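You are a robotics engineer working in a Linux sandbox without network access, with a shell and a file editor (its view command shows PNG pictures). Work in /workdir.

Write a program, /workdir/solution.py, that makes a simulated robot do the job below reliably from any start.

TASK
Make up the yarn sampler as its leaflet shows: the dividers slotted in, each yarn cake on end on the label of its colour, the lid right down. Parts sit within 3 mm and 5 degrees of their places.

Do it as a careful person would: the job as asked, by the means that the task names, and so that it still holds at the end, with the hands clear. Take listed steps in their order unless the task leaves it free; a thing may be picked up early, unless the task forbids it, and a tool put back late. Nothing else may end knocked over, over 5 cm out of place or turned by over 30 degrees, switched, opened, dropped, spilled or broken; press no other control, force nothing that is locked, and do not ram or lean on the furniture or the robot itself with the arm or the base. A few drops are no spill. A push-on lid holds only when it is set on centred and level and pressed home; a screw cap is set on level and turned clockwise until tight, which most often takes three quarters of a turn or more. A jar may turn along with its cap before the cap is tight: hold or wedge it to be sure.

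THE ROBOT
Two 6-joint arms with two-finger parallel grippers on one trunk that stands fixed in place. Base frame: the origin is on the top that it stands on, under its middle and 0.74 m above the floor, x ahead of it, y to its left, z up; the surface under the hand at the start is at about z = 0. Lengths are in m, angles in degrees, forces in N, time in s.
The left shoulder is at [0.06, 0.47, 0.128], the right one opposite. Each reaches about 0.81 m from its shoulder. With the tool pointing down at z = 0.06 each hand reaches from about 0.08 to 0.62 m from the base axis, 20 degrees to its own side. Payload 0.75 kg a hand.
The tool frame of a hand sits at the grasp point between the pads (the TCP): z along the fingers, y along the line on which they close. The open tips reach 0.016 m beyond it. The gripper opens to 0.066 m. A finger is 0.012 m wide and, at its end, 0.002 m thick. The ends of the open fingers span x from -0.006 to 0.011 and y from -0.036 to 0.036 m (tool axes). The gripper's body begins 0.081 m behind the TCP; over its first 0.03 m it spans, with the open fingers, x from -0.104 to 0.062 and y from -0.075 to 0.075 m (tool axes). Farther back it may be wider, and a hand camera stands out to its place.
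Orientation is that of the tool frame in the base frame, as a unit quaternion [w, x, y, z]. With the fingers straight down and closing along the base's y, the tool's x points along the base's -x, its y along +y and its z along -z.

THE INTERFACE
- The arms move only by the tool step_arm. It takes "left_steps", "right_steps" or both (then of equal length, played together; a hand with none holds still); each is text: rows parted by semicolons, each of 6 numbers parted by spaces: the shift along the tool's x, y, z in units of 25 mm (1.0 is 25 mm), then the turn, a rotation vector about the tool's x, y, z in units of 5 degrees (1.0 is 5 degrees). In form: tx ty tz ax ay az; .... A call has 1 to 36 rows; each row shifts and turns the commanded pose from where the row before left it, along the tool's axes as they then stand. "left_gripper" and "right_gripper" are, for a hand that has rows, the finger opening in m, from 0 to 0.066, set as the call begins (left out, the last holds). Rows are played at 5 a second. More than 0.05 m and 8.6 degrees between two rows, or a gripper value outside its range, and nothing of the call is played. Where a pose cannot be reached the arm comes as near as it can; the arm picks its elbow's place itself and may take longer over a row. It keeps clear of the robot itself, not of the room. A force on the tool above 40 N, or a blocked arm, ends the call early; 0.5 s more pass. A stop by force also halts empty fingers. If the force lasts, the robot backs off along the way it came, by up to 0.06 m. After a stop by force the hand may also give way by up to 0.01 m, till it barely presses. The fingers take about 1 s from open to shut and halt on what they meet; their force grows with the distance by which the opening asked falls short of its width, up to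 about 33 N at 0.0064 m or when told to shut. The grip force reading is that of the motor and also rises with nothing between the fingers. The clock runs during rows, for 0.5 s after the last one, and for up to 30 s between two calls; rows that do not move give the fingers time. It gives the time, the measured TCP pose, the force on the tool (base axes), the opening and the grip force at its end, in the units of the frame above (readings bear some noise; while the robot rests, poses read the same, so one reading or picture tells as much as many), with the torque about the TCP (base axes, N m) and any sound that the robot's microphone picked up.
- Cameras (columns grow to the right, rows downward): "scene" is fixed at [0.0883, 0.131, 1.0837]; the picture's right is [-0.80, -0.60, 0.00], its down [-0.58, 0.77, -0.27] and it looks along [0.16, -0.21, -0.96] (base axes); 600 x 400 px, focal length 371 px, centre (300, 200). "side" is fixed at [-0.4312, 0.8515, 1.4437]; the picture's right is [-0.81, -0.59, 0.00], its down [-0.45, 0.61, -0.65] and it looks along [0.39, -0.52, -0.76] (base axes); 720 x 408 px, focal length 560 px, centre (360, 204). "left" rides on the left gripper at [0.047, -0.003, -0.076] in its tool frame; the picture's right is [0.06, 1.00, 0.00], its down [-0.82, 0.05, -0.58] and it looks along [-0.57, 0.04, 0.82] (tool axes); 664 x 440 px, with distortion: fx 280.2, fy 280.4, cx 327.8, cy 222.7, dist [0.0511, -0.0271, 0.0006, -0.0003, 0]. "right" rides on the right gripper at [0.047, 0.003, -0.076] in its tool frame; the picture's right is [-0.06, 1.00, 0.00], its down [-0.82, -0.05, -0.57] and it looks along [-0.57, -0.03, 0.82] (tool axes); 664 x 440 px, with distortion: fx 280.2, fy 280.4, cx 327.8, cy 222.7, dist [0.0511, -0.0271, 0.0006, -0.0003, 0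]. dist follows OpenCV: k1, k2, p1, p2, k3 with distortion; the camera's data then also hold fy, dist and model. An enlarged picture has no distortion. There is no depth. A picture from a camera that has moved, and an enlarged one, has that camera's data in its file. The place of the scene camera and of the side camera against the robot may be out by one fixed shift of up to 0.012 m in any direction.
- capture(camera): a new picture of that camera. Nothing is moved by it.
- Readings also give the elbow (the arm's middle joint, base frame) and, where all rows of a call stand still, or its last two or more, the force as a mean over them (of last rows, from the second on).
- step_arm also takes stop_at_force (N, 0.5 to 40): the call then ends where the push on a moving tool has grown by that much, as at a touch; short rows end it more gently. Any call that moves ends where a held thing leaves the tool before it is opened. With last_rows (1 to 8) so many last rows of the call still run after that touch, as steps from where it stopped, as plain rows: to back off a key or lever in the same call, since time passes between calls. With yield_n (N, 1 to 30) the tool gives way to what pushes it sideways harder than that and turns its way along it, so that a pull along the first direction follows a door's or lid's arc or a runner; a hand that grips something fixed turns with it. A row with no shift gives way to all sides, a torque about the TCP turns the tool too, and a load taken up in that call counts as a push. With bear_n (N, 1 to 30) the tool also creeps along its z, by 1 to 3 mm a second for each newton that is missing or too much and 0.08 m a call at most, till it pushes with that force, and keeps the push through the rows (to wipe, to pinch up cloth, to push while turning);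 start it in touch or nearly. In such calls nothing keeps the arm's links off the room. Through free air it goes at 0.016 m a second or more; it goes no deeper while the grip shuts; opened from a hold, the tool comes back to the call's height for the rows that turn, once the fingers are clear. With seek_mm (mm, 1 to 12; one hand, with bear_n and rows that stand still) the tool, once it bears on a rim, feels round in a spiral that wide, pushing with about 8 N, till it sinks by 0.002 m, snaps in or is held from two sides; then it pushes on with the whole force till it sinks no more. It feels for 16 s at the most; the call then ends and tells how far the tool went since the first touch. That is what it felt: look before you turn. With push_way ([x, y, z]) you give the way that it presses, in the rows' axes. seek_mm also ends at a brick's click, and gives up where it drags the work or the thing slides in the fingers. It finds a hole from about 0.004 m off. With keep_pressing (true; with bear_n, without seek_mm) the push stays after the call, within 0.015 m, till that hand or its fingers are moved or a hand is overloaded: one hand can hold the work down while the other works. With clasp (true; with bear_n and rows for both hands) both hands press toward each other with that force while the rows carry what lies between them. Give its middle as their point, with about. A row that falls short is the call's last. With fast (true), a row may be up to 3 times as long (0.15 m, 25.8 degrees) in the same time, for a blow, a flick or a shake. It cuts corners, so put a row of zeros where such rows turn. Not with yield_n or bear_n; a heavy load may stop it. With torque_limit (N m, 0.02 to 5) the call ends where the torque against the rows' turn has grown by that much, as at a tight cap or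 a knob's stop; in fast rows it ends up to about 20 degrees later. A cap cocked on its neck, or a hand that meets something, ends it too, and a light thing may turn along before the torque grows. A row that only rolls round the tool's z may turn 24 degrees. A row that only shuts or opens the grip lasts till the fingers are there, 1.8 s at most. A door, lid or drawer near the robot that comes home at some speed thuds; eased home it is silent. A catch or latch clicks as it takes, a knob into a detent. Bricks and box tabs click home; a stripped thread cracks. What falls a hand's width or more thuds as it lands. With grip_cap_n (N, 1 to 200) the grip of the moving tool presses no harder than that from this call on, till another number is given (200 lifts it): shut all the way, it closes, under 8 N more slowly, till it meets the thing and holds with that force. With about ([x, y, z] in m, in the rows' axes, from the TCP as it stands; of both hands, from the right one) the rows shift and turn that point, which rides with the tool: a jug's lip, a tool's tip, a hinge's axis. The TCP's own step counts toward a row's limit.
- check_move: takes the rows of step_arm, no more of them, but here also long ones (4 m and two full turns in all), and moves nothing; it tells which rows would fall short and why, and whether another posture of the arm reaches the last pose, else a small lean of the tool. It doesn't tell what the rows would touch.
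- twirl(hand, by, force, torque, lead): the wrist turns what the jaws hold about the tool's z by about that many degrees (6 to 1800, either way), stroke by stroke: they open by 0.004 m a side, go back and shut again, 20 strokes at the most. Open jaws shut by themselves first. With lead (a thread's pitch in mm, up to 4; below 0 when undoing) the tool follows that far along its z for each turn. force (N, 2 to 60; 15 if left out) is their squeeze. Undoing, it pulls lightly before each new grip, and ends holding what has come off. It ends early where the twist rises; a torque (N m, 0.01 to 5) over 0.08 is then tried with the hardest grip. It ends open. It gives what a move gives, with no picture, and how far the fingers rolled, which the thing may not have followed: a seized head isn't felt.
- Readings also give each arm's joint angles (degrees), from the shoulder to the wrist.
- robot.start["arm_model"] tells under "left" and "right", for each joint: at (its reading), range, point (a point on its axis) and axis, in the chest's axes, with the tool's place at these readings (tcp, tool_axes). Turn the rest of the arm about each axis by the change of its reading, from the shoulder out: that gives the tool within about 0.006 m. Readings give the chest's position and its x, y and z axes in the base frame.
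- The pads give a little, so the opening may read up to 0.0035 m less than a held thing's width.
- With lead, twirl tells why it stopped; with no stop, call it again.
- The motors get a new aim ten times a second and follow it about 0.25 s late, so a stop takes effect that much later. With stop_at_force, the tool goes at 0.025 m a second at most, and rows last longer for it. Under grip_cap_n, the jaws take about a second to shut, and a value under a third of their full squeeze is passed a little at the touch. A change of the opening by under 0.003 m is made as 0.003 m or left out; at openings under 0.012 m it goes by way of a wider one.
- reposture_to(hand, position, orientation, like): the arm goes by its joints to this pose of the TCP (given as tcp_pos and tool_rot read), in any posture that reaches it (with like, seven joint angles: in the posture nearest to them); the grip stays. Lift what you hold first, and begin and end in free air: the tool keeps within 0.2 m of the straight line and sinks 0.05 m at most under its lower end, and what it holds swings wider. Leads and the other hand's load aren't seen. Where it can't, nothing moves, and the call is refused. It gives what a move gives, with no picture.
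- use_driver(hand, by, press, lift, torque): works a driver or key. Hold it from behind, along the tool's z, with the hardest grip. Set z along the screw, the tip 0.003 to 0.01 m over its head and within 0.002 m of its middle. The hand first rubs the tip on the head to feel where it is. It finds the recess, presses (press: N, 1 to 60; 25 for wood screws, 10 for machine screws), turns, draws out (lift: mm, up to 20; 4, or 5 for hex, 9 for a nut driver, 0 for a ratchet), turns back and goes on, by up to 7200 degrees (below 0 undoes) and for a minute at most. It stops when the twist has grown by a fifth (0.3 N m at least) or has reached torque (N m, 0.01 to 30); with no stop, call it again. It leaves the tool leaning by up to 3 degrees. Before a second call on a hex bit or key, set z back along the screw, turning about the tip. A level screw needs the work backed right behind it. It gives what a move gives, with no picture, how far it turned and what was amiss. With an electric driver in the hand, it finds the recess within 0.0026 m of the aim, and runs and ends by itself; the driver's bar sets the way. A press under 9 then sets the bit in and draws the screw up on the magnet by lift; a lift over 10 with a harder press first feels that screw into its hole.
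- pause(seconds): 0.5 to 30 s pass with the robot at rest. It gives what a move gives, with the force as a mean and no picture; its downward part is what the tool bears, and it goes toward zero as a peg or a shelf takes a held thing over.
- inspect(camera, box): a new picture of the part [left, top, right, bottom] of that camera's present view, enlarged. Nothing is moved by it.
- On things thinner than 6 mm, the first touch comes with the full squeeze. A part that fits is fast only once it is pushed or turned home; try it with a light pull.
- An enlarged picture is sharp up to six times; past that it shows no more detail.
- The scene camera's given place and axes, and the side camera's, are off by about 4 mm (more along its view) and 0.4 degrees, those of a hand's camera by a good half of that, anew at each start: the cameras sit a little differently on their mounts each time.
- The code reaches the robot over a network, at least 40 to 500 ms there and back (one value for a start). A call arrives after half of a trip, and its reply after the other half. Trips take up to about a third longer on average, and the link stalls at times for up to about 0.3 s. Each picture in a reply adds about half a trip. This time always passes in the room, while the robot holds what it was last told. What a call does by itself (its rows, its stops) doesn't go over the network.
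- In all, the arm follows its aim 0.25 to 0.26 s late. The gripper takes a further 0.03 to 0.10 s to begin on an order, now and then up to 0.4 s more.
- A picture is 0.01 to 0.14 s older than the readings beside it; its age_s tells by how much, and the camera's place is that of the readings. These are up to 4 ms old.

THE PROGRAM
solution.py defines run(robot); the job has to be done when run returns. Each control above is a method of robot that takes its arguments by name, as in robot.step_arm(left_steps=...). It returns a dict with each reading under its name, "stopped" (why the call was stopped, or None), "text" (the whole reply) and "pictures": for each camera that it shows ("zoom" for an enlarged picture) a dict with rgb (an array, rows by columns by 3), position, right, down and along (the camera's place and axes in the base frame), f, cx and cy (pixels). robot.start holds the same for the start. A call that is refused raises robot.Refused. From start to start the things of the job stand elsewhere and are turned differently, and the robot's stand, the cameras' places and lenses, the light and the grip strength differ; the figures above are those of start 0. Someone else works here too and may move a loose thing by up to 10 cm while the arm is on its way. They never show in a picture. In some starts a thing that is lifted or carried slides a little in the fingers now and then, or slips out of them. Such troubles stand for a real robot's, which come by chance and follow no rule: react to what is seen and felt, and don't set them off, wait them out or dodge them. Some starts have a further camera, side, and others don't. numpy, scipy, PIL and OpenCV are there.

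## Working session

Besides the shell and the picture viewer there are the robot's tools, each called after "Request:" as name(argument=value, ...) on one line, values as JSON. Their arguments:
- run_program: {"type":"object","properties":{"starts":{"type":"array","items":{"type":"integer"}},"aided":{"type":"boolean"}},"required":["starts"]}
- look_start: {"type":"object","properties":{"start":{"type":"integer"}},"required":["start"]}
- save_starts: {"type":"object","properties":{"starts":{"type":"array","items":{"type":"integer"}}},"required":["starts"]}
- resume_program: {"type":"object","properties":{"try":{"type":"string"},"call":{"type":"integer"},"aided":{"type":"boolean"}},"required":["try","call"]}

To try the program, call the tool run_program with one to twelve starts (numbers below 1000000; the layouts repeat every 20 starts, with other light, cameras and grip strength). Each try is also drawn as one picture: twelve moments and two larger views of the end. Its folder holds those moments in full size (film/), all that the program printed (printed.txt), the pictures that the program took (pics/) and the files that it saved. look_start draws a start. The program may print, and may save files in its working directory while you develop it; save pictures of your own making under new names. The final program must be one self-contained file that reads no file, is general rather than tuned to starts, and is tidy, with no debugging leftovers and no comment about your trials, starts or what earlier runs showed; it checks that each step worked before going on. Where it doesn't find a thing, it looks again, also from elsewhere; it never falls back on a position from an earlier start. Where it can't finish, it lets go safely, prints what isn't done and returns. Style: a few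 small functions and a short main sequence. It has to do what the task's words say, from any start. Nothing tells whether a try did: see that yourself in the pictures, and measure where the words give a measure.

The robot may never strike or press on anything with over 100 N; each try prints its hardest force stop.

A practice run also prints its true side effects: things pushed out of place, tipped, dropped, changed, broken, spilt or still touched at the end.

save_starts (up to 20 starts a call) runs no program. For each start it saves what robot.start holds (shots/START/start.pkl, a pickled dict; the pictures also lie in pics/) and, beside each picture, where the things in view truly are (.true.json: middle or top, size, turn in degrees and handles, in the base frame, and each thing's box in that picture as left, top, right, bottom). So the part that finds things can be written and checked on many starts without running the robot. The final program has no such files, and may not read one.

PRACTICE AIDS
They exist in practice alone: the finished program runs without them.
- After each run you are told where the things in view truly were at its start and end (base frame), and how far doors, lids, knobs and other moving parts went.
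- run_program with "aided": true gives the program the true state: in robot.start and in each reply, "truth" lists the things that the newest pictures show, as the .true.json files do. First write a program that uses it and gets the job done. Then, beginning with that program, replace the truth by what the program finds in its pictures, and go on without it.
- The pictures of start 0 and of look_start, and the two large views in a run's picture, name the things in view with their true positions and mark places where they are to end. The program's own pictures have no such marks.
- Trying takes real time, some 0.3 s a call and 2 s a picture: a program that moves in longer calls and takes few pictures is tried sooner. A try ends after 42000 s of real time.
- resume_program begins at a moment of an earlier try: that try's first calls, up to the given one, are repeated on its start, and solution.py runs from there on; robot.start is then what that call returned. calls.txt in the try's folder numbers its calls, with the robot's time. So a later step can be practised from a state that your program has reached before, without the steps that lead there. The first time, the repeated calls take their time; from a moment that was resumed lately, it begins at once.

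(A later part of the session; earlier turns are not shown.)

```bash
cd /workdir && ls && wc -l src/*.py && cat src/a_base.py src/b_view.py src/c_find.py
```

```text
ba.pkl
ba.py
cal13.pkl
ck.sh
k1.py
k2.py
k3.py
kin0.py
layouts.txt
lib0.py
mk.sh
mont.py
off.py
pics
runs
shots
shots.py
solution.py
src
src_old
start0
sub.py
sweep.py
t1.py
t10.py
t11.py
t12.py
t13.py
t14.py
t15.py
t16.py
t17.py
t18.py
t19.py
t2.py
t20.py
t21.py
t22.py
t23.py
t24.py
t25.py
t26.py
t27.py
t28.py
t29.py
t3.py
t30.py
t4.py
t5.py
t6.py
t7.py
t8.py
t9.py
v
vis0.py
vs.py
  121 src/a_base.py
  222 src/b_view.py
  115 src/c_find.py
  250 src/d_arm.py
   52 src/dev.py
  100 src/e_bench.py
  177 src/f_divider.py
  120 src/g_cake.py
  102 src/h_lid.py
   52 src/i_main.py
   46 src/x1.py
    1 src/x10.py
   25 src/x2.py
   20 src/x3.py
   61 src/x4.py
   40 src/x5.py
   11 src/x6.py
   23 src/x7.py
   19 src/x8.py
   10 src/x9.py
 1567 total
"""Makes up the yarn sampler: pale dividers, dark dividers, nine cakes, lid.

All places are kept in the box's frame: the origin lies on the board under the box's middle, x points
to the row that the leaflet fills first. Poses are 4 x 4 matrices, lengths metres.
"""
import functools
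import itertools

import cv2
import numpy as np
from scipy.linalg import block_diag
from scipy.spatial.transform import Rotation

# The kit's measures.
BOARD = 0.011
BOARD_HALF = np.array([0.17, 0.41])
FLOOR = 0.006
CAKE_SEAT = 0.0051
LEDGE = 0.0225
RIB_TOP = 0.029
LIP = 0.0344
INSIDE = np.array([0.088, 0.094])
LIP_OUTSIDE = np.array([0.0902, 0.0962])
OUTSIDE = np.array([0.0965, 0.1025])
PITCH = np.array([0.060, 0.064])
LABEL_RADIUS = 0.0209
DIVIDER_LENGTH = {"pale": 0.187, "dark": 0.175}
DIVIDER_HEIGHT = 0.032
DIVIDER_THICKNESS = 0.004
CAKE_RADIUS = 0.025
CAKE_HEIGHT = 0.044
LID_HEIGHT = 0.0383
LID_WALL = 0.0036
LID_BEVEL = 0.0017
KNOB_RADIUS = 0.0118
KNOB_TOP = 0.059

# The widest opening, the middle of the pads in the tool's frame, and a height clear of all parts.
OPEN = 0.066
PADS = np.array([0.001, 0, 0.009])
CRUISE = 0.113
NO_FORCE = (0, 0, 0)
# Half the size of the area round the box in which parts are sought.
AREA = (0.19, 0.46)

# Each yarn's cell, in the leaflet's order, and its tint as (log red/green, log blue/green).
YARNS = {
    "red": ((1, 1), (1.26, 0.13)), "orange": ((1, 0), (0.62, -0.70)), "yellow": ((1, -1), (0.21, -1.17)),
    "green": ((0, 1), (-0.43, -0.55)), "teal": ((0, 0), (-1.06, 0.08)), "blue": ((0, -1), (-0.44, 0.57)),
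    "purple": ((-1, 1), (0.43, 0.75)), "pink": ((-1, 0), (0.47, 0.18)), "cream": ((-1, -1), (0.07, -0.14)),
}
GROUND_TINT = (-0.08, 0.05)
WOOD_TINT = (0.10, -0.18)
BROWN_TINT = (0.26, -0.14)

inv = np.linalg.inv
norm = np.linalg.norm


class Setback(Exception):
    """A step did not work out as it should."""


# ---------------------------------------------------------------- poses

def pose(position=(0, 0, 0), rotation=np.eye(3)):
    result = np.eye(4)
    result[:3, :3], result[:3, 3] = rotation, position
    return result


def shift(x=0.0, y=0.0, z=0.0):
    return pose((x, y, z))


def turn(axis, degrees):
    return pose(rotation=Rotation.from_euler(axis, degrees, degrees=True).as_matrix())


def from_step(step):
    """The pose of a shift and a rotation vector."""
    return pose(step[:3], cv2.Rodrigues(np.array(step[3:6], float))[0])


def to_step(frame):
    return np.r_[frame[:3, 3], Rotation.from_matrix(frame[:3, :3]).as_rotvec()]


def from_axes(position, axes):
    u, _, v = np.linalg.svd(np.transpose(axes))
    return pose(position, u @ v)


def carry(frame, points):
    return np.asarray(points) @ frame[:3, :3].T + frame[:3, 3]


def heading(vector):
    return np.degrees(np.arctan2(vector[1], vector[0]))


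def wrap(degrees, period=360.0):
    return (degrees + period / 2) % period - period / 2


def pointing_down(position, yaw, lean=0.0):
    """A tool pose: the camera faces along yaw and the fingertips lean that way."""
    return shift(*position) @ turn("z", yaw) @ turn("y", 180 - lean)


def adjoint(frame):
    """Turns a small step in a frame's own axes into the same step about the origin."""
    rotation = frame[:3, :3]
    return np.block([[rotation, np.cross(frame[:3, 3], rotation.T).T], [np.zeros((3, 3)), rotation]])


def spread(metres, degrees):
    """The covariance of a pose step."""
    return np.diag(np.r_[np.broadcast_to(metres, 3), np.radians(np.broadcast_to(degrees, 3))] ** 2)


# ---------------------------------------------------------------- pictures

class View:
    """A picture with its camera. `given` is the camera's reported pose, `pose` its pose in the box's frame."""

    def __init__(self, picture):
        self.rgb = np.ascontiguousarray(picture["rgb"])
        self.image = cv2.GaussianBlur(self.rgb.astype(np.float32), (0, 0), 0.7)
        self.given = from_axes(picture["position"], [picture["right"], picture["down"], picture["along"]])
        self.pose = self.given
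        self.focal = np.array([picture["f"], picture.get("fy", picture["f"])])
        self.centre = np.array([picture["cx"], picture["cy"]]) - 0.5
        self.lens = np.array(picture.get("dist", np.zeros(5)), float)
        self.size = np.array(self.rgb.shape[1::-1])

    def project(self, points):
        local = (np.asarray(points) - self.pose[:3, 3]) @ self.pose[:3, :3]
        x, y = np.moveaxis(local[..., :2] / np.maximum(local[..., 2:], 1e-3), -1, 0)
        k1, k2, p1, p2 = self.lens[:4]
        r2 = np.minimum(x * x + y * y, 2.4)
        gain = 1 + k1 * r2 + k2 * r2 * r2
        bent = [x * gain + 2 * p1 * x * y + p2 * (r2 + 2 * x * x), y * gain + p1 * (r2 + 2 * y * y) + 2 * p2 * x * y]
        return np.stack(bent, -1) * self.focal + self.centre

    def shows(self, pixels, margin=3):
        return np.all((pixels >= margin) & (pixels < self.size - margin), -1)

    def frame_round(self, points):
        """The part of the picture to enlarge so that it holds the points."""
        pixels = self.project(points)
        half = self.size / 2 * np.clip(np.max(np.ptp(pixels, axis=0) / self.size), 1 / 6, 0.95)
        middle = np.clip((pixels.min(0) + pixels.max(0)) / 2, half, self.size - half)
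        return np.round(np.r_[middle - half, middle + half]).tolist()

    def tint(self):
        """Log colour ratios for each pixel, with the camera's colour cast taken out."""
        logs = np.log(self.image + 4)
        ratios = logs[..., [0, 2]] - logs[..., [1]]
        grey = (norm(ratios, axis=2) < 0.22) & (self.image.min(2) > 45) & (self.image.max(2) < 245)
        return ratios - (np.median(ratios[grey], 0) - np.float32([-0.05, 0.02]) if grey.sum() > 3000 else 0)

    def matches(self, points, tint):
        """For each point, how well it agrees with the tint and whether it is seen at all, from 0 to 1."""
        pixels = self.project(points)
        seen = np.float32(sample(self.image, pixels).max(-1) > 26)
        off = np.sum((sample(self.tint, pixels) - tint) ** 2, -1) / (0.07 + 0.22 * norm(tint)) ** 2
        return np.float32(np.stack([seen * np.exp(-off / 2), seen], -1))


def sample(image, pixels):
    """The image's values at an array of pixel positions; 0 outside of it."""
    flat = np.clip(pixels, -9, 9999).astype(np.float32).reshape(-1, 2)
    padded = np.resize(flat, (len(flat) // 1024 + 1, 1024, 2))
    values = cv2.remap(image, padded[..., 0], padded[..., 1], cv2.INTER_LINEAR)
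    return values.reshape(-1, *image.shape[2:])[:len(flat)].reshape(*pixels.shape[:-1], *image.shape[2:])


# ---------------------------------------------------------------- shapes and their fit to pictures

WIDE_REACHES = (10, 8, 8, 6, 6, 4, 4, 3, 2)


def line(start, end, spacing=0.004):
    """Samples of a straight edge: rows of a point and the edge's direction."""
    start, along = np.array(start, float), np.subtract(end, start)
    count = max(2, int(norm(along) / spacing))
    return np.array([[*(start + along * (i + 0.5) / count), *(along / norm(along))] for i in range(count)])


def circle(middle, radius, count=32):
    angles = np.linspace(0, 2 * np.pi, count, endpoint=False)
    outward = np.c_[np.cos(angles), np.sin(angles), 0 * angles]
    return np.c_[middle + radius * outward, np.cross((0, 0, 1), outward)]


def corners(half, z):
    return [(sx * half[0], sy * half[1], z) for sx, sy in ((1, 1), (-1, 1), (-1, -1), (1, -1))]


def rectangle(half, z):
    points = corners(half, z)
    return np.vstack([line(a, b) for a, b in zip(points, points[1:] + points[:1])])


def uprights(half, low, high):
    return np.vstack([line(a, b, 0.002) for a, b in zip(corners(half, low), corners(half, high))])


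def block(low, high):
    """A solid that hides what lies behind it, as its middle's pose and its half sizes."""
    return shift(*np.add(low, high) / 2), np.abs(np.subtract(high, low)) / 2


def walls(inner, outer, low, high):
    along_x = [block((-outer[0], s * inner[1], low), (outer[0], s * outer[1], high)) for s in (1, -1)]
    along_y = [block((s * inner[0], -outer[1], low), (s * outer[0], outer[1], high)) for s in (1, -1)]
    return along_x + along_y


class Shape:
    """Edges that show in pictures and the solids that may hide them."""

    def __init__(self, edges=(), solids=()):
        self.edges, self.solids = np.vstack([np.zeros((0, 6)), *edges]), list(solids)

    def __add__(self, other):
        return Shape([self.edges, other.edges], self.solids + other.solids)

    def at(self, frame):
        edges = np.c_[carry(frame, self.edges[:, :3]), self.edges[:, 3:] @ frame[:3, :3].T]
        return Shape([edges], [(frame @ middle, half) for middle, half in self.solids])


def hidden(points, eye, solids):
    """Which of the points have a solid between them and the eye."""
    result = np.zeros(len(points), bool)
    for middle, half in solids:
        starts, end = carry(inv(middle), points), carry(inv(middle), eye)
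        rays = np.where(np.abs(end - starts) < 1e-9, 1e-9, end - starts)
        faces = np.array([(sign * (half - 0.0002) - starts) / rays for sign in (1, -1)])
        enter, leave = faces.min(0).max(1), faces.max(0).min(1)
        result |= (enter < leave) & (leave > 0) & (enter < 1)
    return result


def seen_edges(view, shape, frame, others):
    """The shape's points that the view may show, with their pixels and the edges' normals there."""
    placed = shape.at(frame)
    points, along = placed.edges[:, :3], placed.edges[:, 3:]
    pixels = view.project(points)
    tangents = view.project(points + 1e-4 * along) - pixels
    normals = tangents[:, ::-1] * (1, -1) / (norm(tangents, axis=1, keepdims=True) + 1e-12)
    keep = view.shows(pixels) & ~hidden(points, view.pose[:3, 3], placed.solids + list(others))
    return shape.edges[keep, :3], pixels[keep], normals[keep]


def edge_profiles(view, pixels, normals, reach):
    """How sharply the colour changes across each edge sample, every half pixel out to reach."""
    offsets = np.arange(-np.ceil(reach) - 1, np.ceil(reach) + 1.1, 0.5)
    across = pixels[:, None] + offsets[:, None] * normals[:, None]
    tangents = (normals[:, ::-1] * (1, -1))[:, None]
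    colours = sum(sample(view.image, across + k * tangents) for k in (-1, 0, 1)) / 3
    change = norm(colours[:, 2:] - colours[:, :-2], axis=2)
    clear = (colours.max(2) > 22) & view.shows(across, 1)
    clear = cv2.erode(clear.astype(np.uint8), np.ones((1, 7), np.uint8))[:, 1:-1] if len(clear) else clear[:, 1:-1]
    return offsets[1:-1], change * clear


def edge_peaks(change):
    before, here, after = change[:, :-2], change[:, 1:-1], change[:, 2:]
    return (here >= before) & (here > after) & (here > 4) & (before > 0) & (after > 0)


def nearest_edges(view, pixels, normals, reach):
    """For each edge sample, how far off the likeliest edge lies in pixels, and whether there is one."""
    offsets, change = edge_profiles(view, pixels, normals, reach)
    before, here, after, peaks = change[:, :-2], change[:, 1:-1], change[:, 2:], edge_peaks(change)
    merit = peaks * here / (here + 15) * np.exp(-(offsets[1:-1] / reach) ** 2)
    best = np.arange(len(pixels)), merit.argmax(1)
    fraction = (before - after)[best] / np.minimum((before - 2 * here + after)[best], -1e-6)
    return offsets[1:-1][best[1]] + 0.25 * fraction, peaks[best]


def edge_slopes(view, points, frame, normals):
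    """How many pixels each edge sample moves across its edge for each part of a pose step."""
    moved = np.array([view.project(carry(frame @ from_step(step), points)) for step in 1e-5 * np.eye(6)])
    return ((moved - view.project(carry(frame, points))) * normals).sum(2).T / 1e-5


def fit(views, shape, expected, doubt, others=(), start=None, reaches=(4, 3, 2, 2, 1.5)):
    """Lays a shape on its edges in the views. Returns its pose, that pose's covariance and the share of
    its edges that were found."""
    frame = expected if start is None else start
    for reach in reaches:
        weight = inv(doubt)
        pull = weight @ to_step(inv(frame) @ expected)
        found = total = 0
        for view in views:
            points, pixels, normals = seen_edges(view, shape, frame, others)
            off, valid = nearest_edges(view, pixels, normals, reach)
            slopes = edge_slopes(view, points, frame, normals)
            trust = valid / (1 + (off / (0.35 * reach)) ** 2) ** 2 / 2
            weight = weight + slopes.T @ (slopes * trust[:, None])
            pull = pull + slopes.T @ (off * trust)
            found += np.sum(valid & (np.abs(off) < 0.8))
            total += np.sum(valid | (sample(view.image, pixels).max(1) > 35))
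        frame = frame @ from_step(np.linalg.solve(weight, pull))
    return frame, inv(weight), found / max(total, 30)


def edge_table(views, shape, frame, others, reach):
    """For each edge sample, the edges that lie across it out to reach, and its slopes."""
    tables, slopes = [], []
    for view in views:
        points, pixels, normals = seen_edges(view, shape, frame, others)
        change = edge_profiles(view, pixels, normals, reach)[1]
        tables.append(edge_peaks(change) * change[:, 1:-1] / (change[:, 1:-1] + 8))
        slopes.append(edge_slopes(view, points, frame, normals))
    return np.float32(np.vstack(tables)), np.vstack(slopes)


def best_fit(views, shape, expected, doubt, others=()):
    """Breeds poses all round the expected one for the best match with the edges, and fits from there."""
    random, root, start = np.random.default_rng(0), np.linalg.cholesky(doubt), expected
    for reach, blurs in ((60, (8, 6, 4, 3, 2, 2, 1.5, 1.5)), (45, (2, 2, 1.5, 1.5, 1.5, 1.5))):
        table, slopes = edge_table(views, shape, start, others, reach)
        if len(table) == 0:
            break
        origin, best = np.linalg.solve(root, to_step(inv(expected) @ start)), np.zeros((1, 6))
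        for blur in blurs:
            merit = cv2.GaussianBlur(table, (2 * int(3 * blur) + 1, 1), blur) * blur * 2.5
            merit = np.minimum(merit, 0.9) - 0.5 * cv2.blur(merit, (int(8 * blur) + 1, 1))
            sizes = random.choice([0, 1.5, 0.4, 0.1], (900, 6), p=[0.4, 0.2, 0.2, 0.2]) if len(best) > 1 or reach < 60 else 1.3
            steps = np.vstack([best, np.resize(best, (900, 6)) + sizes * random.normal(size=(900, 6))])
            columns = np.clip(2 * steps @ (slopes @ root).T + table.shape[1] / 2, 0, table.shape[1] - 1).astype(int)
            score = merit[np.arange(len(table)), columns].sum(1) - 0.5 * np.sum((origin + steps) ** 2, 1)
            best = steps[np.argsort(-score)[:45]]
        start = start @ from_step(root @ best[0])
    return fit(views, shape, expected, doubt, others, start, (2, 1.5, 1.5))


# ---------------------------------------------------------------- finding the parts

def level_grid(middle, half, z, cell):
    xs, ys = (m + cell * np.arange(-round(h / cell), round(h / cell) + 1) for m, h in zip(middle, half))
    return np.stack(np.meshgrid(xs, ys, [z], indexing="ij"), -1)[:, :, 0]


def disc_mean(values, radius):
    """The mean of a map over a disc round each of its cells."""
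    reach = np.arange(-int(radius), int(radius) + 1)
    disc = (np.hypot(*np.meshgrid(reach, reach)) <= radius).astype(np.float32)
    return cv2.filter2D(values, -1, disc / disc.sum(), borderType=cv2.BORDER_CONSTANT)


def peaks_of(score, grid, apart, least):
    """The indices of a map's local peaks, the highest first."""
    size = 2 * int(apart / (grid[1, 0, 0] - grid[0, 0, 0])) + 1
    peaks = (score == cv2.dilate(score, np.ones((size, size), np.uint8))) & (score > least)
    return sorted(zip(*np.nonzero(peaks)), key=lambda peak: -score[peak])


def search(views, marks, middle, half, yaws, ground=0.0):
    """Searches a level area for a thing's marks, which are discs of a radius and tint at given points.
    Returns the likely poses, the best first."""
    cell, border = 0.002, 75
    area, layers, scores = level_grid(middle, half, ground, cell), [], []
    for points, radius, tint in marks:
        grid = level_grid(middle, np.add(half, border * cell), ground + points[0][2], cell)
        layers.append(disc_mean(sum(view.matches(grid, tint) for view in views), radius / cell))
    for yaw in yaws:
        shares = []
        for (points, _, _), layer in zip(marks, layers):
            steps = np.round(carry(turn("z", yaw), points)[:, :2] / cell).astype(int) + border
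            mean = sum(layer[i:i + area.shape[0], j:j + area.shape[1]] for i, j in steps) / len(steps)
            shares.append(0.02 + (mean[..., 0] + 0.02) / (mean[..., 1] + 0.1))
        scores.append(np.prod(shares, 0) ** (1 / len(marks)))
    best = np.argmax(scores, 0)
    return [shift(*area[peak]) @ turn("z", yaws[best[peak]]) for peak in peaks_of(np.max(scores, 0), area, 0.03, 0.35)]


def cell_of(yarn):
    return np.r_[PITCH * YARNS[yarn][0], FLOOR]


def label_marks():
    return [([cell_of(yarn)], LABEL_RADIUS, 0.72 * np.array(YARNS[yarn][1])) for yarn in YARNS if yarn != "cream"]


def box_shape(rims=True):
    labels = [circle(cell_of(yarn), LABEL_RADIUS) for yarn in YARNS]
    rims = [rectangle(INSIDE, LIP), rectangle(LIP_OUTSIDE, LIP), rectangle(OUTSIDE, LEDGE)] if rims else []
    return Shape(labels + rims, walls(INSIDE, LIP_OUTSIDE, 0, LIP) + walls(INSIDE, OUTSIDE, 0, LEDGE))


def divider_marks(kind):
    end, tint = DIVIDER_LENGTH[kind] / 2, WOOD_TINT if kind == "pale" else BROWN_TINT
    top, low = (line((-end, 0, z), (end, 0, z), 0.008)[:, :3] for z in (DIVIDER_HEIGHT - 0.003, 0.01))
    beyond = [(side * (end + 0.008), 0, top[0, 2]) for side in (1, -1)]
    beside = np.vstack([top[::2] + (0, side, 0) for side in (0.016, -0.016)])
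    strips = [(part, 0, tint) for part in (*np.array_split(top, 3), low)]
    return strips + [([*beyond * 6, *beside], 0.002, GROUND_TINT)]


def divider_shape(kind):
    """A divider lies along x, its origin in the middle of its lower edge."""
    half = (DIVIDER_LENGTH[kind] / 2, DIVIDER_THICKNESS / 2)
    notch, mouth = (PITCH[1] / 2, DIVIDER_HEIGHT - 0.002) if kind == "pale" else (PITCH[0] / 2, 0.002)
    sides = [line((x + dx, y, DIVIDER_HEIGHT / 2), (x + dx, y, mouth), 0.002)
             for x in (notch, -notch) for dx in (0.0024, -0.0024) for y in (half[1], -half[1])]
    edges = [rectangle(half, 0), rectangle(half, DIVIDER_HEIGHT), uprights(half, 0, DIVIDER_HEIGHT), *sides]
    return Shape(edges, [block((-half[0], -half[1], 0), (*half, DIVIDER_HEIGHT))])


def lid_marks():
    frame = rectangle(OUTSIDE - LID_WALL / 2, LID_HEIGHT)[::4, :3]
    pane = rectangle(OUTSIDE / 2, LID_HEIGHT)[::8, :3]
    return [(frame, 0.001, WOOD_TINT), ([(0, 0, KNOB_TOP - 0.003)], 0.009, BROWN_TINT), (pane, 0.004, GROUND_TINT)]


def lid_shape():
    inner = OUTSIDE - LID_WALL
    edges = [rectangle(OUTSIDE, LID_HEIGHT), rectangle(inner, LID_HEIGHT), rectangle(OUTSIDE, LID_BEVEL),
             uprights(OUTSIDE, LID_BEVEL, LID_HEIGHT)]
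    return Shape(edges, walls(inner, OUTSIDE, LID_BEVEL, LID_HEIGHT))


def swirl(view, grid, cell):
    """How much the picture round each point of the grid looks like a cake's end: a round dimple from
    which the strands wind outward."""
    grey = np.log(sample(view.image, view.project(grid)).max(-1) + 8)
    slope = np.gradient(grey, axis=0) + 1j * np.gradient(grey, axis=1)
    grain = slope ** 2 / (np.abs(slope) ** 2 + (30 * cell) ** 2)
    offsets = level_grid((0, 0), (0.019, 0.019), 0, cell) @ (1, 1j, 0)
    radius = np.abs(offsets)
    weight = 3 * ((radius > 0.007) & (radius < 0.0095)) + 1j * ((radius > 0.012) & (radius < 0.019))
    pattern = weight * np.exp(2j * np.angle(offsets)) / np.abs(weight).sum()
    return cv2.filter2D(grain.real, -1, pattern.real) + cv2.filter2D(grain.imag, -1, pattern.imag)


def find_cakes(views, middle, half, ground=0.0):
    """The cakes that stand on end in a level area: the middle of each one's foot, by its yarn."""
    cell = 0.001 if max(half) > 0.02 else 0.0004
    grid = level_grid(middle, np.add(half, 0.02), ground + CAKE_HEIGHT - 0.0005, cell)
    score = np.max([swirl(view, grid, cell) for view in views], 0)
    cakes = {}
    for top in (grid[peak] for peak in peaks_of(score, grid, 0.02, 0.25)):
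        ring = circle(top, 0.013)[:, :3]
        view = min(views, key=lambda view: norm(view.project(top) - view.size / 2))
        tint = np.median(sample(view.tint, view.project(ring)), 0)
        yarn = min(YARNS, key=lambda yarn: norm(tint - YARNS[yarn][1]))
        if norm(tint - YARNS[yarn][1]) < 0.15 + 0.3 * norm(tint) and np.all(np.abs(top[:2] - middle[:2]) < half):
            cakes.setdefault(yarn, np.r_[top[:2], ground])
    return cakes
```

```bash
cd /workdir && cat src/d_arm.py src/e_bench.py
```

```text
# ---------------------------------------------------------------- arms

class Arm:
    """One arm. It learns from its camera where the tool truly is, and steers each joint through the
    play that friction leaves between command and reading."""

    JOINTS = [0, 1, 3, 4, 5, 6]
    STIFFNESS = np.array([43, 265, 227, 78, 37, 10])  # N m per radian

    def __init__(self, robot, side):
        self.robot, self.side, self.sign = robot, side, 1 if side == "left" else -1
        start = robot.start
        model = start["arm_model"][side]
        chest = from_axes(start["chest position"], start["chest axes"])
        self.home = np.radians(model["at"])[self.JOINTS]
        self.limits = np.radians(model["range"])[self.JOINTS]
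        self.pivots = carry(chest, np.array(model["point"])[self.JOINTS])
        axes = np.array(model["axis"])[self.JOINTS] @ chest[:3, :3].T
        self.axes = axes / norm(axes, axis=1, keepdims=True)
        self.home_tool = chest @ from_axes(model["tcp"], model["tool_axes"])
        self.take(start)
        self.aim = self.looked_from = self.joints
        self.play = np.radians([0.5, 1.1, 0.4, 0.15, 0.25, 0.5])
        self.low, self.load = -self.play / 2, np.zeros(6)
        self.taken_from = None
        # What the camera teaches: joint offsets, the camera's mount, the robot's place, and the doubt of all three.
        self.offsets = np.zeros(6)
        self.mount = self.given_mount = inv(self.chain(self.joints)[0]) @ View(start["pictures"][side]).given
        self.base = np.eye(4)
        self.doubt = block_diag(np.diag(np.radians([2, 2, 2, 3, 3, 3]) ** 2), spread(0.0025, 0.3),
                                spread((0.012, 0.012, 0.002), (0.05, 0.05, 0.6)))

    def take(self, reply):
        """Takes in a reply; the joint and pose readings together tell the joints better than either alone."""
        self.reply, self.width = reply, reply[self.side + "_gripper_width"]
        rotation = Rotation.from_quat(np.roll(reply[self.side + "_tool_rot"], -1)).as_matrix()
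        joints = np.radians(reply[self.side + "_joint angles"])[self.JOINTS]
        tool, screws = self.chain(joints)
        slopes = adjoint(inv(tool)) @ screws
        gain = slopes.T @ inv(slopes @ slopes.T + spread(0.00012, 0.06) / np.radians(0.035) ** 2)
        self.joints = joints + gain @ to_step(inv(tool) @ pose(reply[self.side + "_tcp_pos"], rotation))

    def chain(self, joints):
        """The tool's pose in the robot's frame, and each joint's screw axis there."""
        frame, screws = np.eye(4), []
        for pivot, axis, angle in zip(self.pivots, self.axes, joints - self.home):
            screws.append((carry(frame, pivot), frame[:3, :3] @ axis))
            rotation = cv2.Rodrigues(axis * angle)[0]
            frame = frame @ pose(pivot - rotation @ pivot, rotation)
        pivots, axes = np.transpose(screws, (1, 0, 2))
        return frame @ self.home_tool, np.c_[np.cross(pivots, axes), axes].T

    def solve(self, target, joints):
        for _ in range(40):
            tool, screws = self.chain(joints)
            step = np.linalg.solve(screws.T @ screws + 1e-6 * np.eye(6), screws.T @ to_step(target @ inv(tool)))
            joints = joints + step / max(1.0, np.abs(step).max() / 0.2)
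            if np.abs(step).max() < 1e-5:
                break
        return joints

    def tool_at(self, joints, base=None):
        return (self.base if base is None else base) @ self.chain(joints + self.offsets)[0]

    @property
    def tool(self):
        """The tool's true pose in the box's frame."""
        return self.tool_at(self.joints)

    def joints_for(self, tool):
        target = inv(self.base) @ tool
        seeds = [np.r_[waist, 0.3, 1.4, 0, 1.4, roll] for waist in (0, 0.9) for roll in (-2, 0, 2)]
        seed = min(seeds, key=lambda joints: norm(to_step(inv(self.chain(joints)[0]) @ target)))
        joints = self.solve(target, seed) - self.offsets
        return np.r_[joints[:5], wrap(joints[5], 2 * np.pi)]

    def reaches(self, tool):
        """Whether the arm gets there with its elbow well bent and not swung out behind the shoulder."""
        joints = self.joints_for(tool)
        inside = np.all((joints > self.limits[:, 0] + 0.15) & (joints < self.limits[:, 1] - 0.15))
        easy = joints[2] > np.radians(42) and np.sin(joints[1] + 0.2) * np.sin(abs(joints[0])) > -0.16
        return inside and easy and norm(to_step(inv(self.tool_at(joints)) @ tool)) < 1e-3

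    def outward(self, point):
        """The heading from the shoulder to a point."""
        return heading(np.asarray(point)[:2] - carry(self.base, self.pivots[0])[:2])

    def send(self, aims, **options):
        if min(aim[2] for aim in aims) < np.radians(22):
            raise Setback("the %s arm would have to stretch too far" % self.side)
        frames = [self.chain(aim)[0] for aim in [self.aim, *aims]]
        steps = [to_step(inv(a) @ b) / np.repeat([0.025, np.radians(5)], 3) for a, b in zip(frames, frames[1:])]
        options[self.side + "_steps"] = ";".join(" ".join("%.6f" % value for value in step) for step in steps)
        self.take(self.robot.step_arm(**options))
        self.aim = aims[-1]
        if self.reply["stopped"]:
            self.aim, self.load = self.joints, np.zeros(6)
            if "left the tool" in self.reply["stopped"]:
                self.taken_from = None
            raise Setback(self.reply["stopped"])

    def follow(self, path, force=None):
        """Leads the joints along a path, each command ahead of its joint by that joint's play. A force is
        what the tool is to push with meanwhile; with none, it is in free air and learns about the play."""
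        aims, aim, previous, way = [], self.aim - self.load, self.joints, np.zeros(6)
        for joints in path:
            moving = np.abs(joints - previous) > np.radians(0.02)
            way = np.where(moving, np.sign(joints - previous), way)
            lag = self.low + self.play * (way < 0)
            if not aims:
                aims.append(np.where(moving, aim + 0.7 * (previous - lag - aim), aim))
            aim, previous = np.where(moving, joints - lag, aim), np.where(moving, joints, previous)
            aims.append(aim)
        before, loads = self.joints, np.linspace(self.load, self.load_for(force), len(aims) + 1)
        self.load = loads[-1]
        for rows in np.array_split([*(aims + loads[1:]), aim + self.load], len(aims) // 36 + 1):
            self.send(rows)
        if force is None:
            self.learn_play(np.where(np.sign(self.joints - before) == way, self.joints - before, 0))

    def load_for(self, force):
        """How far the commands must lie beyond the joints for the pads to push with a force."""
        force = np.zeros(3) if force is None else np.array(force)
        screws = adjoint(self.base) @ self.chain(self.joints + self.offsets)[1]
        return np.r_[force, np.cross(carry(self.tool, PADS), force)] @ screws / self.STIFFNESS

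    def learn_play(self, moved):
        """A joint that has just moved rests at an end of its play, any other within it."""
        lag = self.joints - self.aim
        at_end = lag - self.play * (moved < 0)
        self.low = np.where(np.abs(moved) > np.radians(0.12), 0.7 * at_end + 0.3 * self.low, self.low)
        self.low = np.clip(np.clip(self.low, lag - self.play - 0.001, lag + 0.001), -0.04, 0.025)

    def gauge_play(self):
        """Rocks all joints to and fro in free air to see how far the readings trail each way."""
        middle, lags = self.aim, []
        for side in (1, -1) * 3:
            self.send([middle + np.radians(side * part) for part in (0.3, 1.2, 1.7, 2, 2, 2)])
            lags.append(side * (self.aim - self.joints))
        self.play = np.clip(0.6 * 1.8 * np.mean(lags, 0) + 0.4 * self.play, 0, 0.04)
        self.learn_play(-np.ones(6))

    def line(self, start, tool, pace):
        """Joint angles along a straight line to the pose, eased in and out."""
        goal, here = self.joints_for(tool), self.tool_at(start)
        count = np.ceil(1.5 * max(norm(tool[:3, 3] - here[:3, 3]) / pace, np.abs(goal - start).max() / 0.08, 0.5))
        path, joints = [], start + self.offsets
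        for part in np.arange(1, count + 1) / count:
            part = part * part * (3 - 2 * part)
            position = here[:3, 3] + part * (tool[:3, 3] - here[:3, 3])
            rotation = self.tool_at(start + part * (goal - start))[:3, :3]
            joints = self.solve(inv(self.base) @ pose(position, rotation), joints)
            path.append(joints - self.offsets)
        return path

    def move(self, *tools, pace=0.028, force=None):
        path = [self.joints]
        for tool in tools:
            path += self.line(path[-1], tool, pace)
        self.follow(path[1:], force)

    def settle(self, tool, tolerance=0.0008):
        """Moves to the pose and corrects until the readings agree with it."""
        self.move(tool, pace=0.01)
        for _ in range(10):
            miss = to_step(self.tool @ inv(tool) @ shift(*tool[:3, 3])) - np.r_[tool[:3, 3], 0, 0, 0]
            if norm(miss * (1, 1, 0.5, 0.05, 0.05, 0.08)) < tolerance:
                break
            self.follow([self.joints + 0.7 * (self.joints_for(tool) - self.joints)])

    def travel(self, tool, height=CRUISE):
        """Goes up, across and down to the pose."""
        ends = [shift(z=max(0, height - end[2, 3])) @ end for end in (self.tool, tool)]
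        self.move(*ends, tool)

    def rest_pose(self):
        return self.base @ pointing_down((0.37, 0.47 * self.sign, 0.26), 0)

    def unfold(self):
        """Takes a known posture, clear of the board."""
        rest = self.rest_pose()
        joints = self.joints_for(rest)
        self.take(self.robot.reposture_to(
            hand=self.side, position=rest[:3, 3].tolist(), like=np.insert(np.degrees(joints), 2, 0).tolist(),
            orientation=np.roll(Rotation.from_matrix(rest[:3, :3]).as_quat(), 1).tolist()))
        self.aim, self.low, self.load = joints, -self.play / 2, np.zeros(6)
        self.learn_play(np.zeros(6))

    def park(self):
        if norm(self.tool[:3, 3] - self.rest_pose()[:3, 3]) > 0.03:
            self.travel(self.rest_pose())

    def grip(self, width, **options):
        self.send([self.aim] * 3, **{self.side + "_gripper": float(np.clip(width, 0, OPEN))}, **options)

    def seize(self, what, least, most, force=200):
        """Shuts the fingers on a thing whose width lies between least and most."""
        self.grip(0, grip_cap_n=force)
        print("  gripped", what, self.side, self.width, self.reply[self.side + "_gripper_force"])  #dev
        if not least < self.width < most:
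            raise Setback("the fingers missed " + what)
        self.taken_from = self.tool

    def let_go(self, opening):
        """Opens the fingers a little, draws them straight up and opens them fully."""
        self.taken_from = None
        self.grip(opening)
        self.move(shift(z=0.04) @ self.tool, pace=0.007)
        self.grip(OPEN)

    def picture(self, box=None):
        """A new view from the hand's camera, placed by what the arm has learned so far."""
        reply = self.robot.inspect(camera=self.side, box=box) if box else self.robot.capture(camera=self.side)
        view = View(reply["pictures"]["zoom" if box else self.side])
        if not box:
            self.joints = self.solve(view.given @ inv(self.given_mount), self.joints)
        view.pose = self.tool @ self.mount
        return view

    def locate(self, view, shape, others=(), start=None):
        """Fits the box in a view of this hand and corrects the arm's model by it. Tells whether it fitted."""
        drift = np.radians(0.05) + 0.003 * np.abs(self.joints - self.looked_from)
        self.doubt += np.diag(np.r_[drift, np.zeros(6), 0.0003, 0.0003, 0, 0, 0, 0.0005] ** 2)
        self.looked_from = self.joints
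        screws = adjoint(self.base) @ self.chain(self.joints + self.offsets)[1]
        slopes = np.hstack([screws, adjoint(view.pose), np.eye(6)])
        before = slopes @ self.doubt @ slopes.T
        frame, after, share = fit([view], shape, np.eye(4), before, others, start)
        if share < 0.7:
            start = best_fit([view], shape, frame, spread(0.004, 0.5), others)[0]
            print("    first share %.2f" % share)  #dev
            frame, after, share = fit([view], shape, np.eye(4), before, others, start)
        print("    locate", self.side, "%.2f" % share, fmt(inv(frame)))  #dev
        if share > 0.55:
            gain = self.doubt @ slopes.T @ inv(before)
            change = gain @ to_step(inv(frame))
            self.doubt -= gain @ (before - after) @ gain.T
            self.offsets = self.offsets + change[:6]
            self.mount = self.mount @ from_step(change[6:12])
            self.base = from_step(change[12:]) @ self.base
            view.pose = inv(frame) @ view.pose
        return share > 0.55

    def peering(self, eye, point=(0, 0, LEDGE)):
        """The tool pose that has the camera at the eye, and the point in its view above the fingers."""
        ray = np.subtract(point, eye)
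        tool = pointing_down((0, 0, 0), heading(ray), np.degrees(np.arctan2(norm(ray[:2]), -ray[2])) - 18)
        return shift(*(np.array(eye) - (tool @ self.mount)[:3, 3])) @ tool


# ---------------------------------------------------------------- the bench

class Bench:
    """Both arms, the scene camera, and the box with what is in it so far."""

    def __init__(self, robot):
        self.robot = robot
        self.arms = [Arm(robot, "left"), Arm(robot, "right")]
        self.box = box_shape()
        self.free = {kind: slots(kind) for kind in DIVIDER_LENGTH}
        self.scene = None

    def other(self, arm):
        return self.arms[arm is self.arms[0]]

    def nearest(self, point):
        """The arms, the one with the shorter way to the point first."""
        return sorted(self.arms, key=lambda arm: norm(carry(arm.base, arm.pivots[0]) - point))

    def clear(self):
        for arm in self.arms:
            arm.park()

    def overhead(self, middle, half):
        """An enlarged view of a level area from the scene camera."""
        box = self.scene.frame_round(np.add(corners(half, LIP), (*middle[:2], 0)))
        view = View(self.robot.inspect(camera="scene", box=box)["pictures"]["zoom"])
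        view.pose = self.scene.pose
        return view

    def survey(self):
        """Views of the whole board, with the arms out of the way."""
        self.clear()
        views = [self.overhead((0, y), (AREA[0], 0.17)) for y in (-0.29, 0, 0.29)]
        frame, _, share = fit(views[1:2], self.box, np.eye(4), spread((0.002, 0.002, 1e-5), (1e-3, 1e-3, 0.5)))
        print("    survey box %.2f" % share, fmt(frame))  #dev
        for view in (self.scene, *views) if share > 0.6 else ():
            view.pose = inv(frame) @ view.pose
        return views

    def find_box(self):
        """Finds the empty box by its labels and sets the scene camera and both arms in its frame."""
        self.scene = View(self.robot.capture(camera="scene")["pictures"]["scene"])
        for place in search([self.scene], label_marks(), (0.35, 0), (0.25, 0.4), np.arange(0, 360, 3), BOARD)[:3]:
            self.scene.pose = inv(place) @ self.scene.given
            view, doubt = self.overhead((0, 0), (0.12, 0.12)), spread(0.011, (0.4, 0.4, 3))
            start = fit([view], box_shape(rims=False), np.eye(4), doubt, reaches=WIDE_REACHES)[0]
            frame, _, share = fit([view], self.box, np.eye(4), doubt, start=start, reaches=(2, 1.5, 1.5))
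            if share > 0.6:
                self.scene.pose, place = inv(frame) @ self.scene.pose, place @ frame
                for arm in self.arms:
                    arm.base = inv(shift(*place[:2, 3], BOARD) @ turn("z", heading(place[:3, 0])))
                return
        raise Setback("the box is not in view")

    def calibrate(self, arm):
        """Looks at the empty box in six postures, which tells where the tool truly is."""
        self.other(arm).park()
        out, fitted = arm.outward((0, 0)), 0
        above = [pointing_down(carry(turn("z", out), (-back, 0, z)), out + yaw)
                 for back, z, yaw in ((0.08, 0.17, 0), (0.05, 0.11, 80), (0.05, 0.11, -80), (0.05, 0.09, 0))]
        aside = [arm.peering((x, arm.sign * y, 0.22)) for x, y in ((-0.17, 0.14), (0.06, 0.24))]
        for tool in above + aside:
            arm.move(tool)
            if tool is above[0]:
                arm.gauge_play()
            view = arm.picture()
            for start in search([view], label_marks(), (0, 0), (0.06, 0.06), np.arange(-12, 13))[:1]:
                start = fit([view], box_shape(rims=False), start, spread(0.02, 5), reaches=WIDE_REACHES)[0]
                fitted += arm.locate(view, self.box, start=start)
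        if fitted < 4:
            raise Setback("the %s hand's camera does not make out the box" % arm.side)


def ground_under(point):
    """The height of what a loose part stands on: the box's floor, the board, or the table beside it."""
    if np.all(np.abs(point[:2]) < INSIDE):
        return CAKE_SEAT
    return 0.0 if np.all(np.abs(point[:2]) < BOARD_HALF) else -BOARD


def covers(place, point):
    """Whether the box or the lid, at that place, covers the point."""
    return np.all(np.abs(carry(inv(place), point)[:2]) < OUTSIDE + 0.008)


def grasp(point, yaw, lean):
    """The tool pose that has the middle of the pads at the point."""
    return pointing_down(point, yaw, lean) @ shift(*-PADS)


def least_lean(arm, spots, spare=0):
    """The least lean with which the arm can grasp at each point and yaw, lift from there, and still lean
    less by the spare angle; else None."""
    for lean in range(4, 33, 4):
        tools = [grasp(point, yaw, lean - less) for point, yaw in spots for less in {0, spare}]
        if all(arm.reaches(tool) and arm.reaches(shift(z=CRUISE - tool[2, 3]) @ tool) for tool in tools):
            return lean
```

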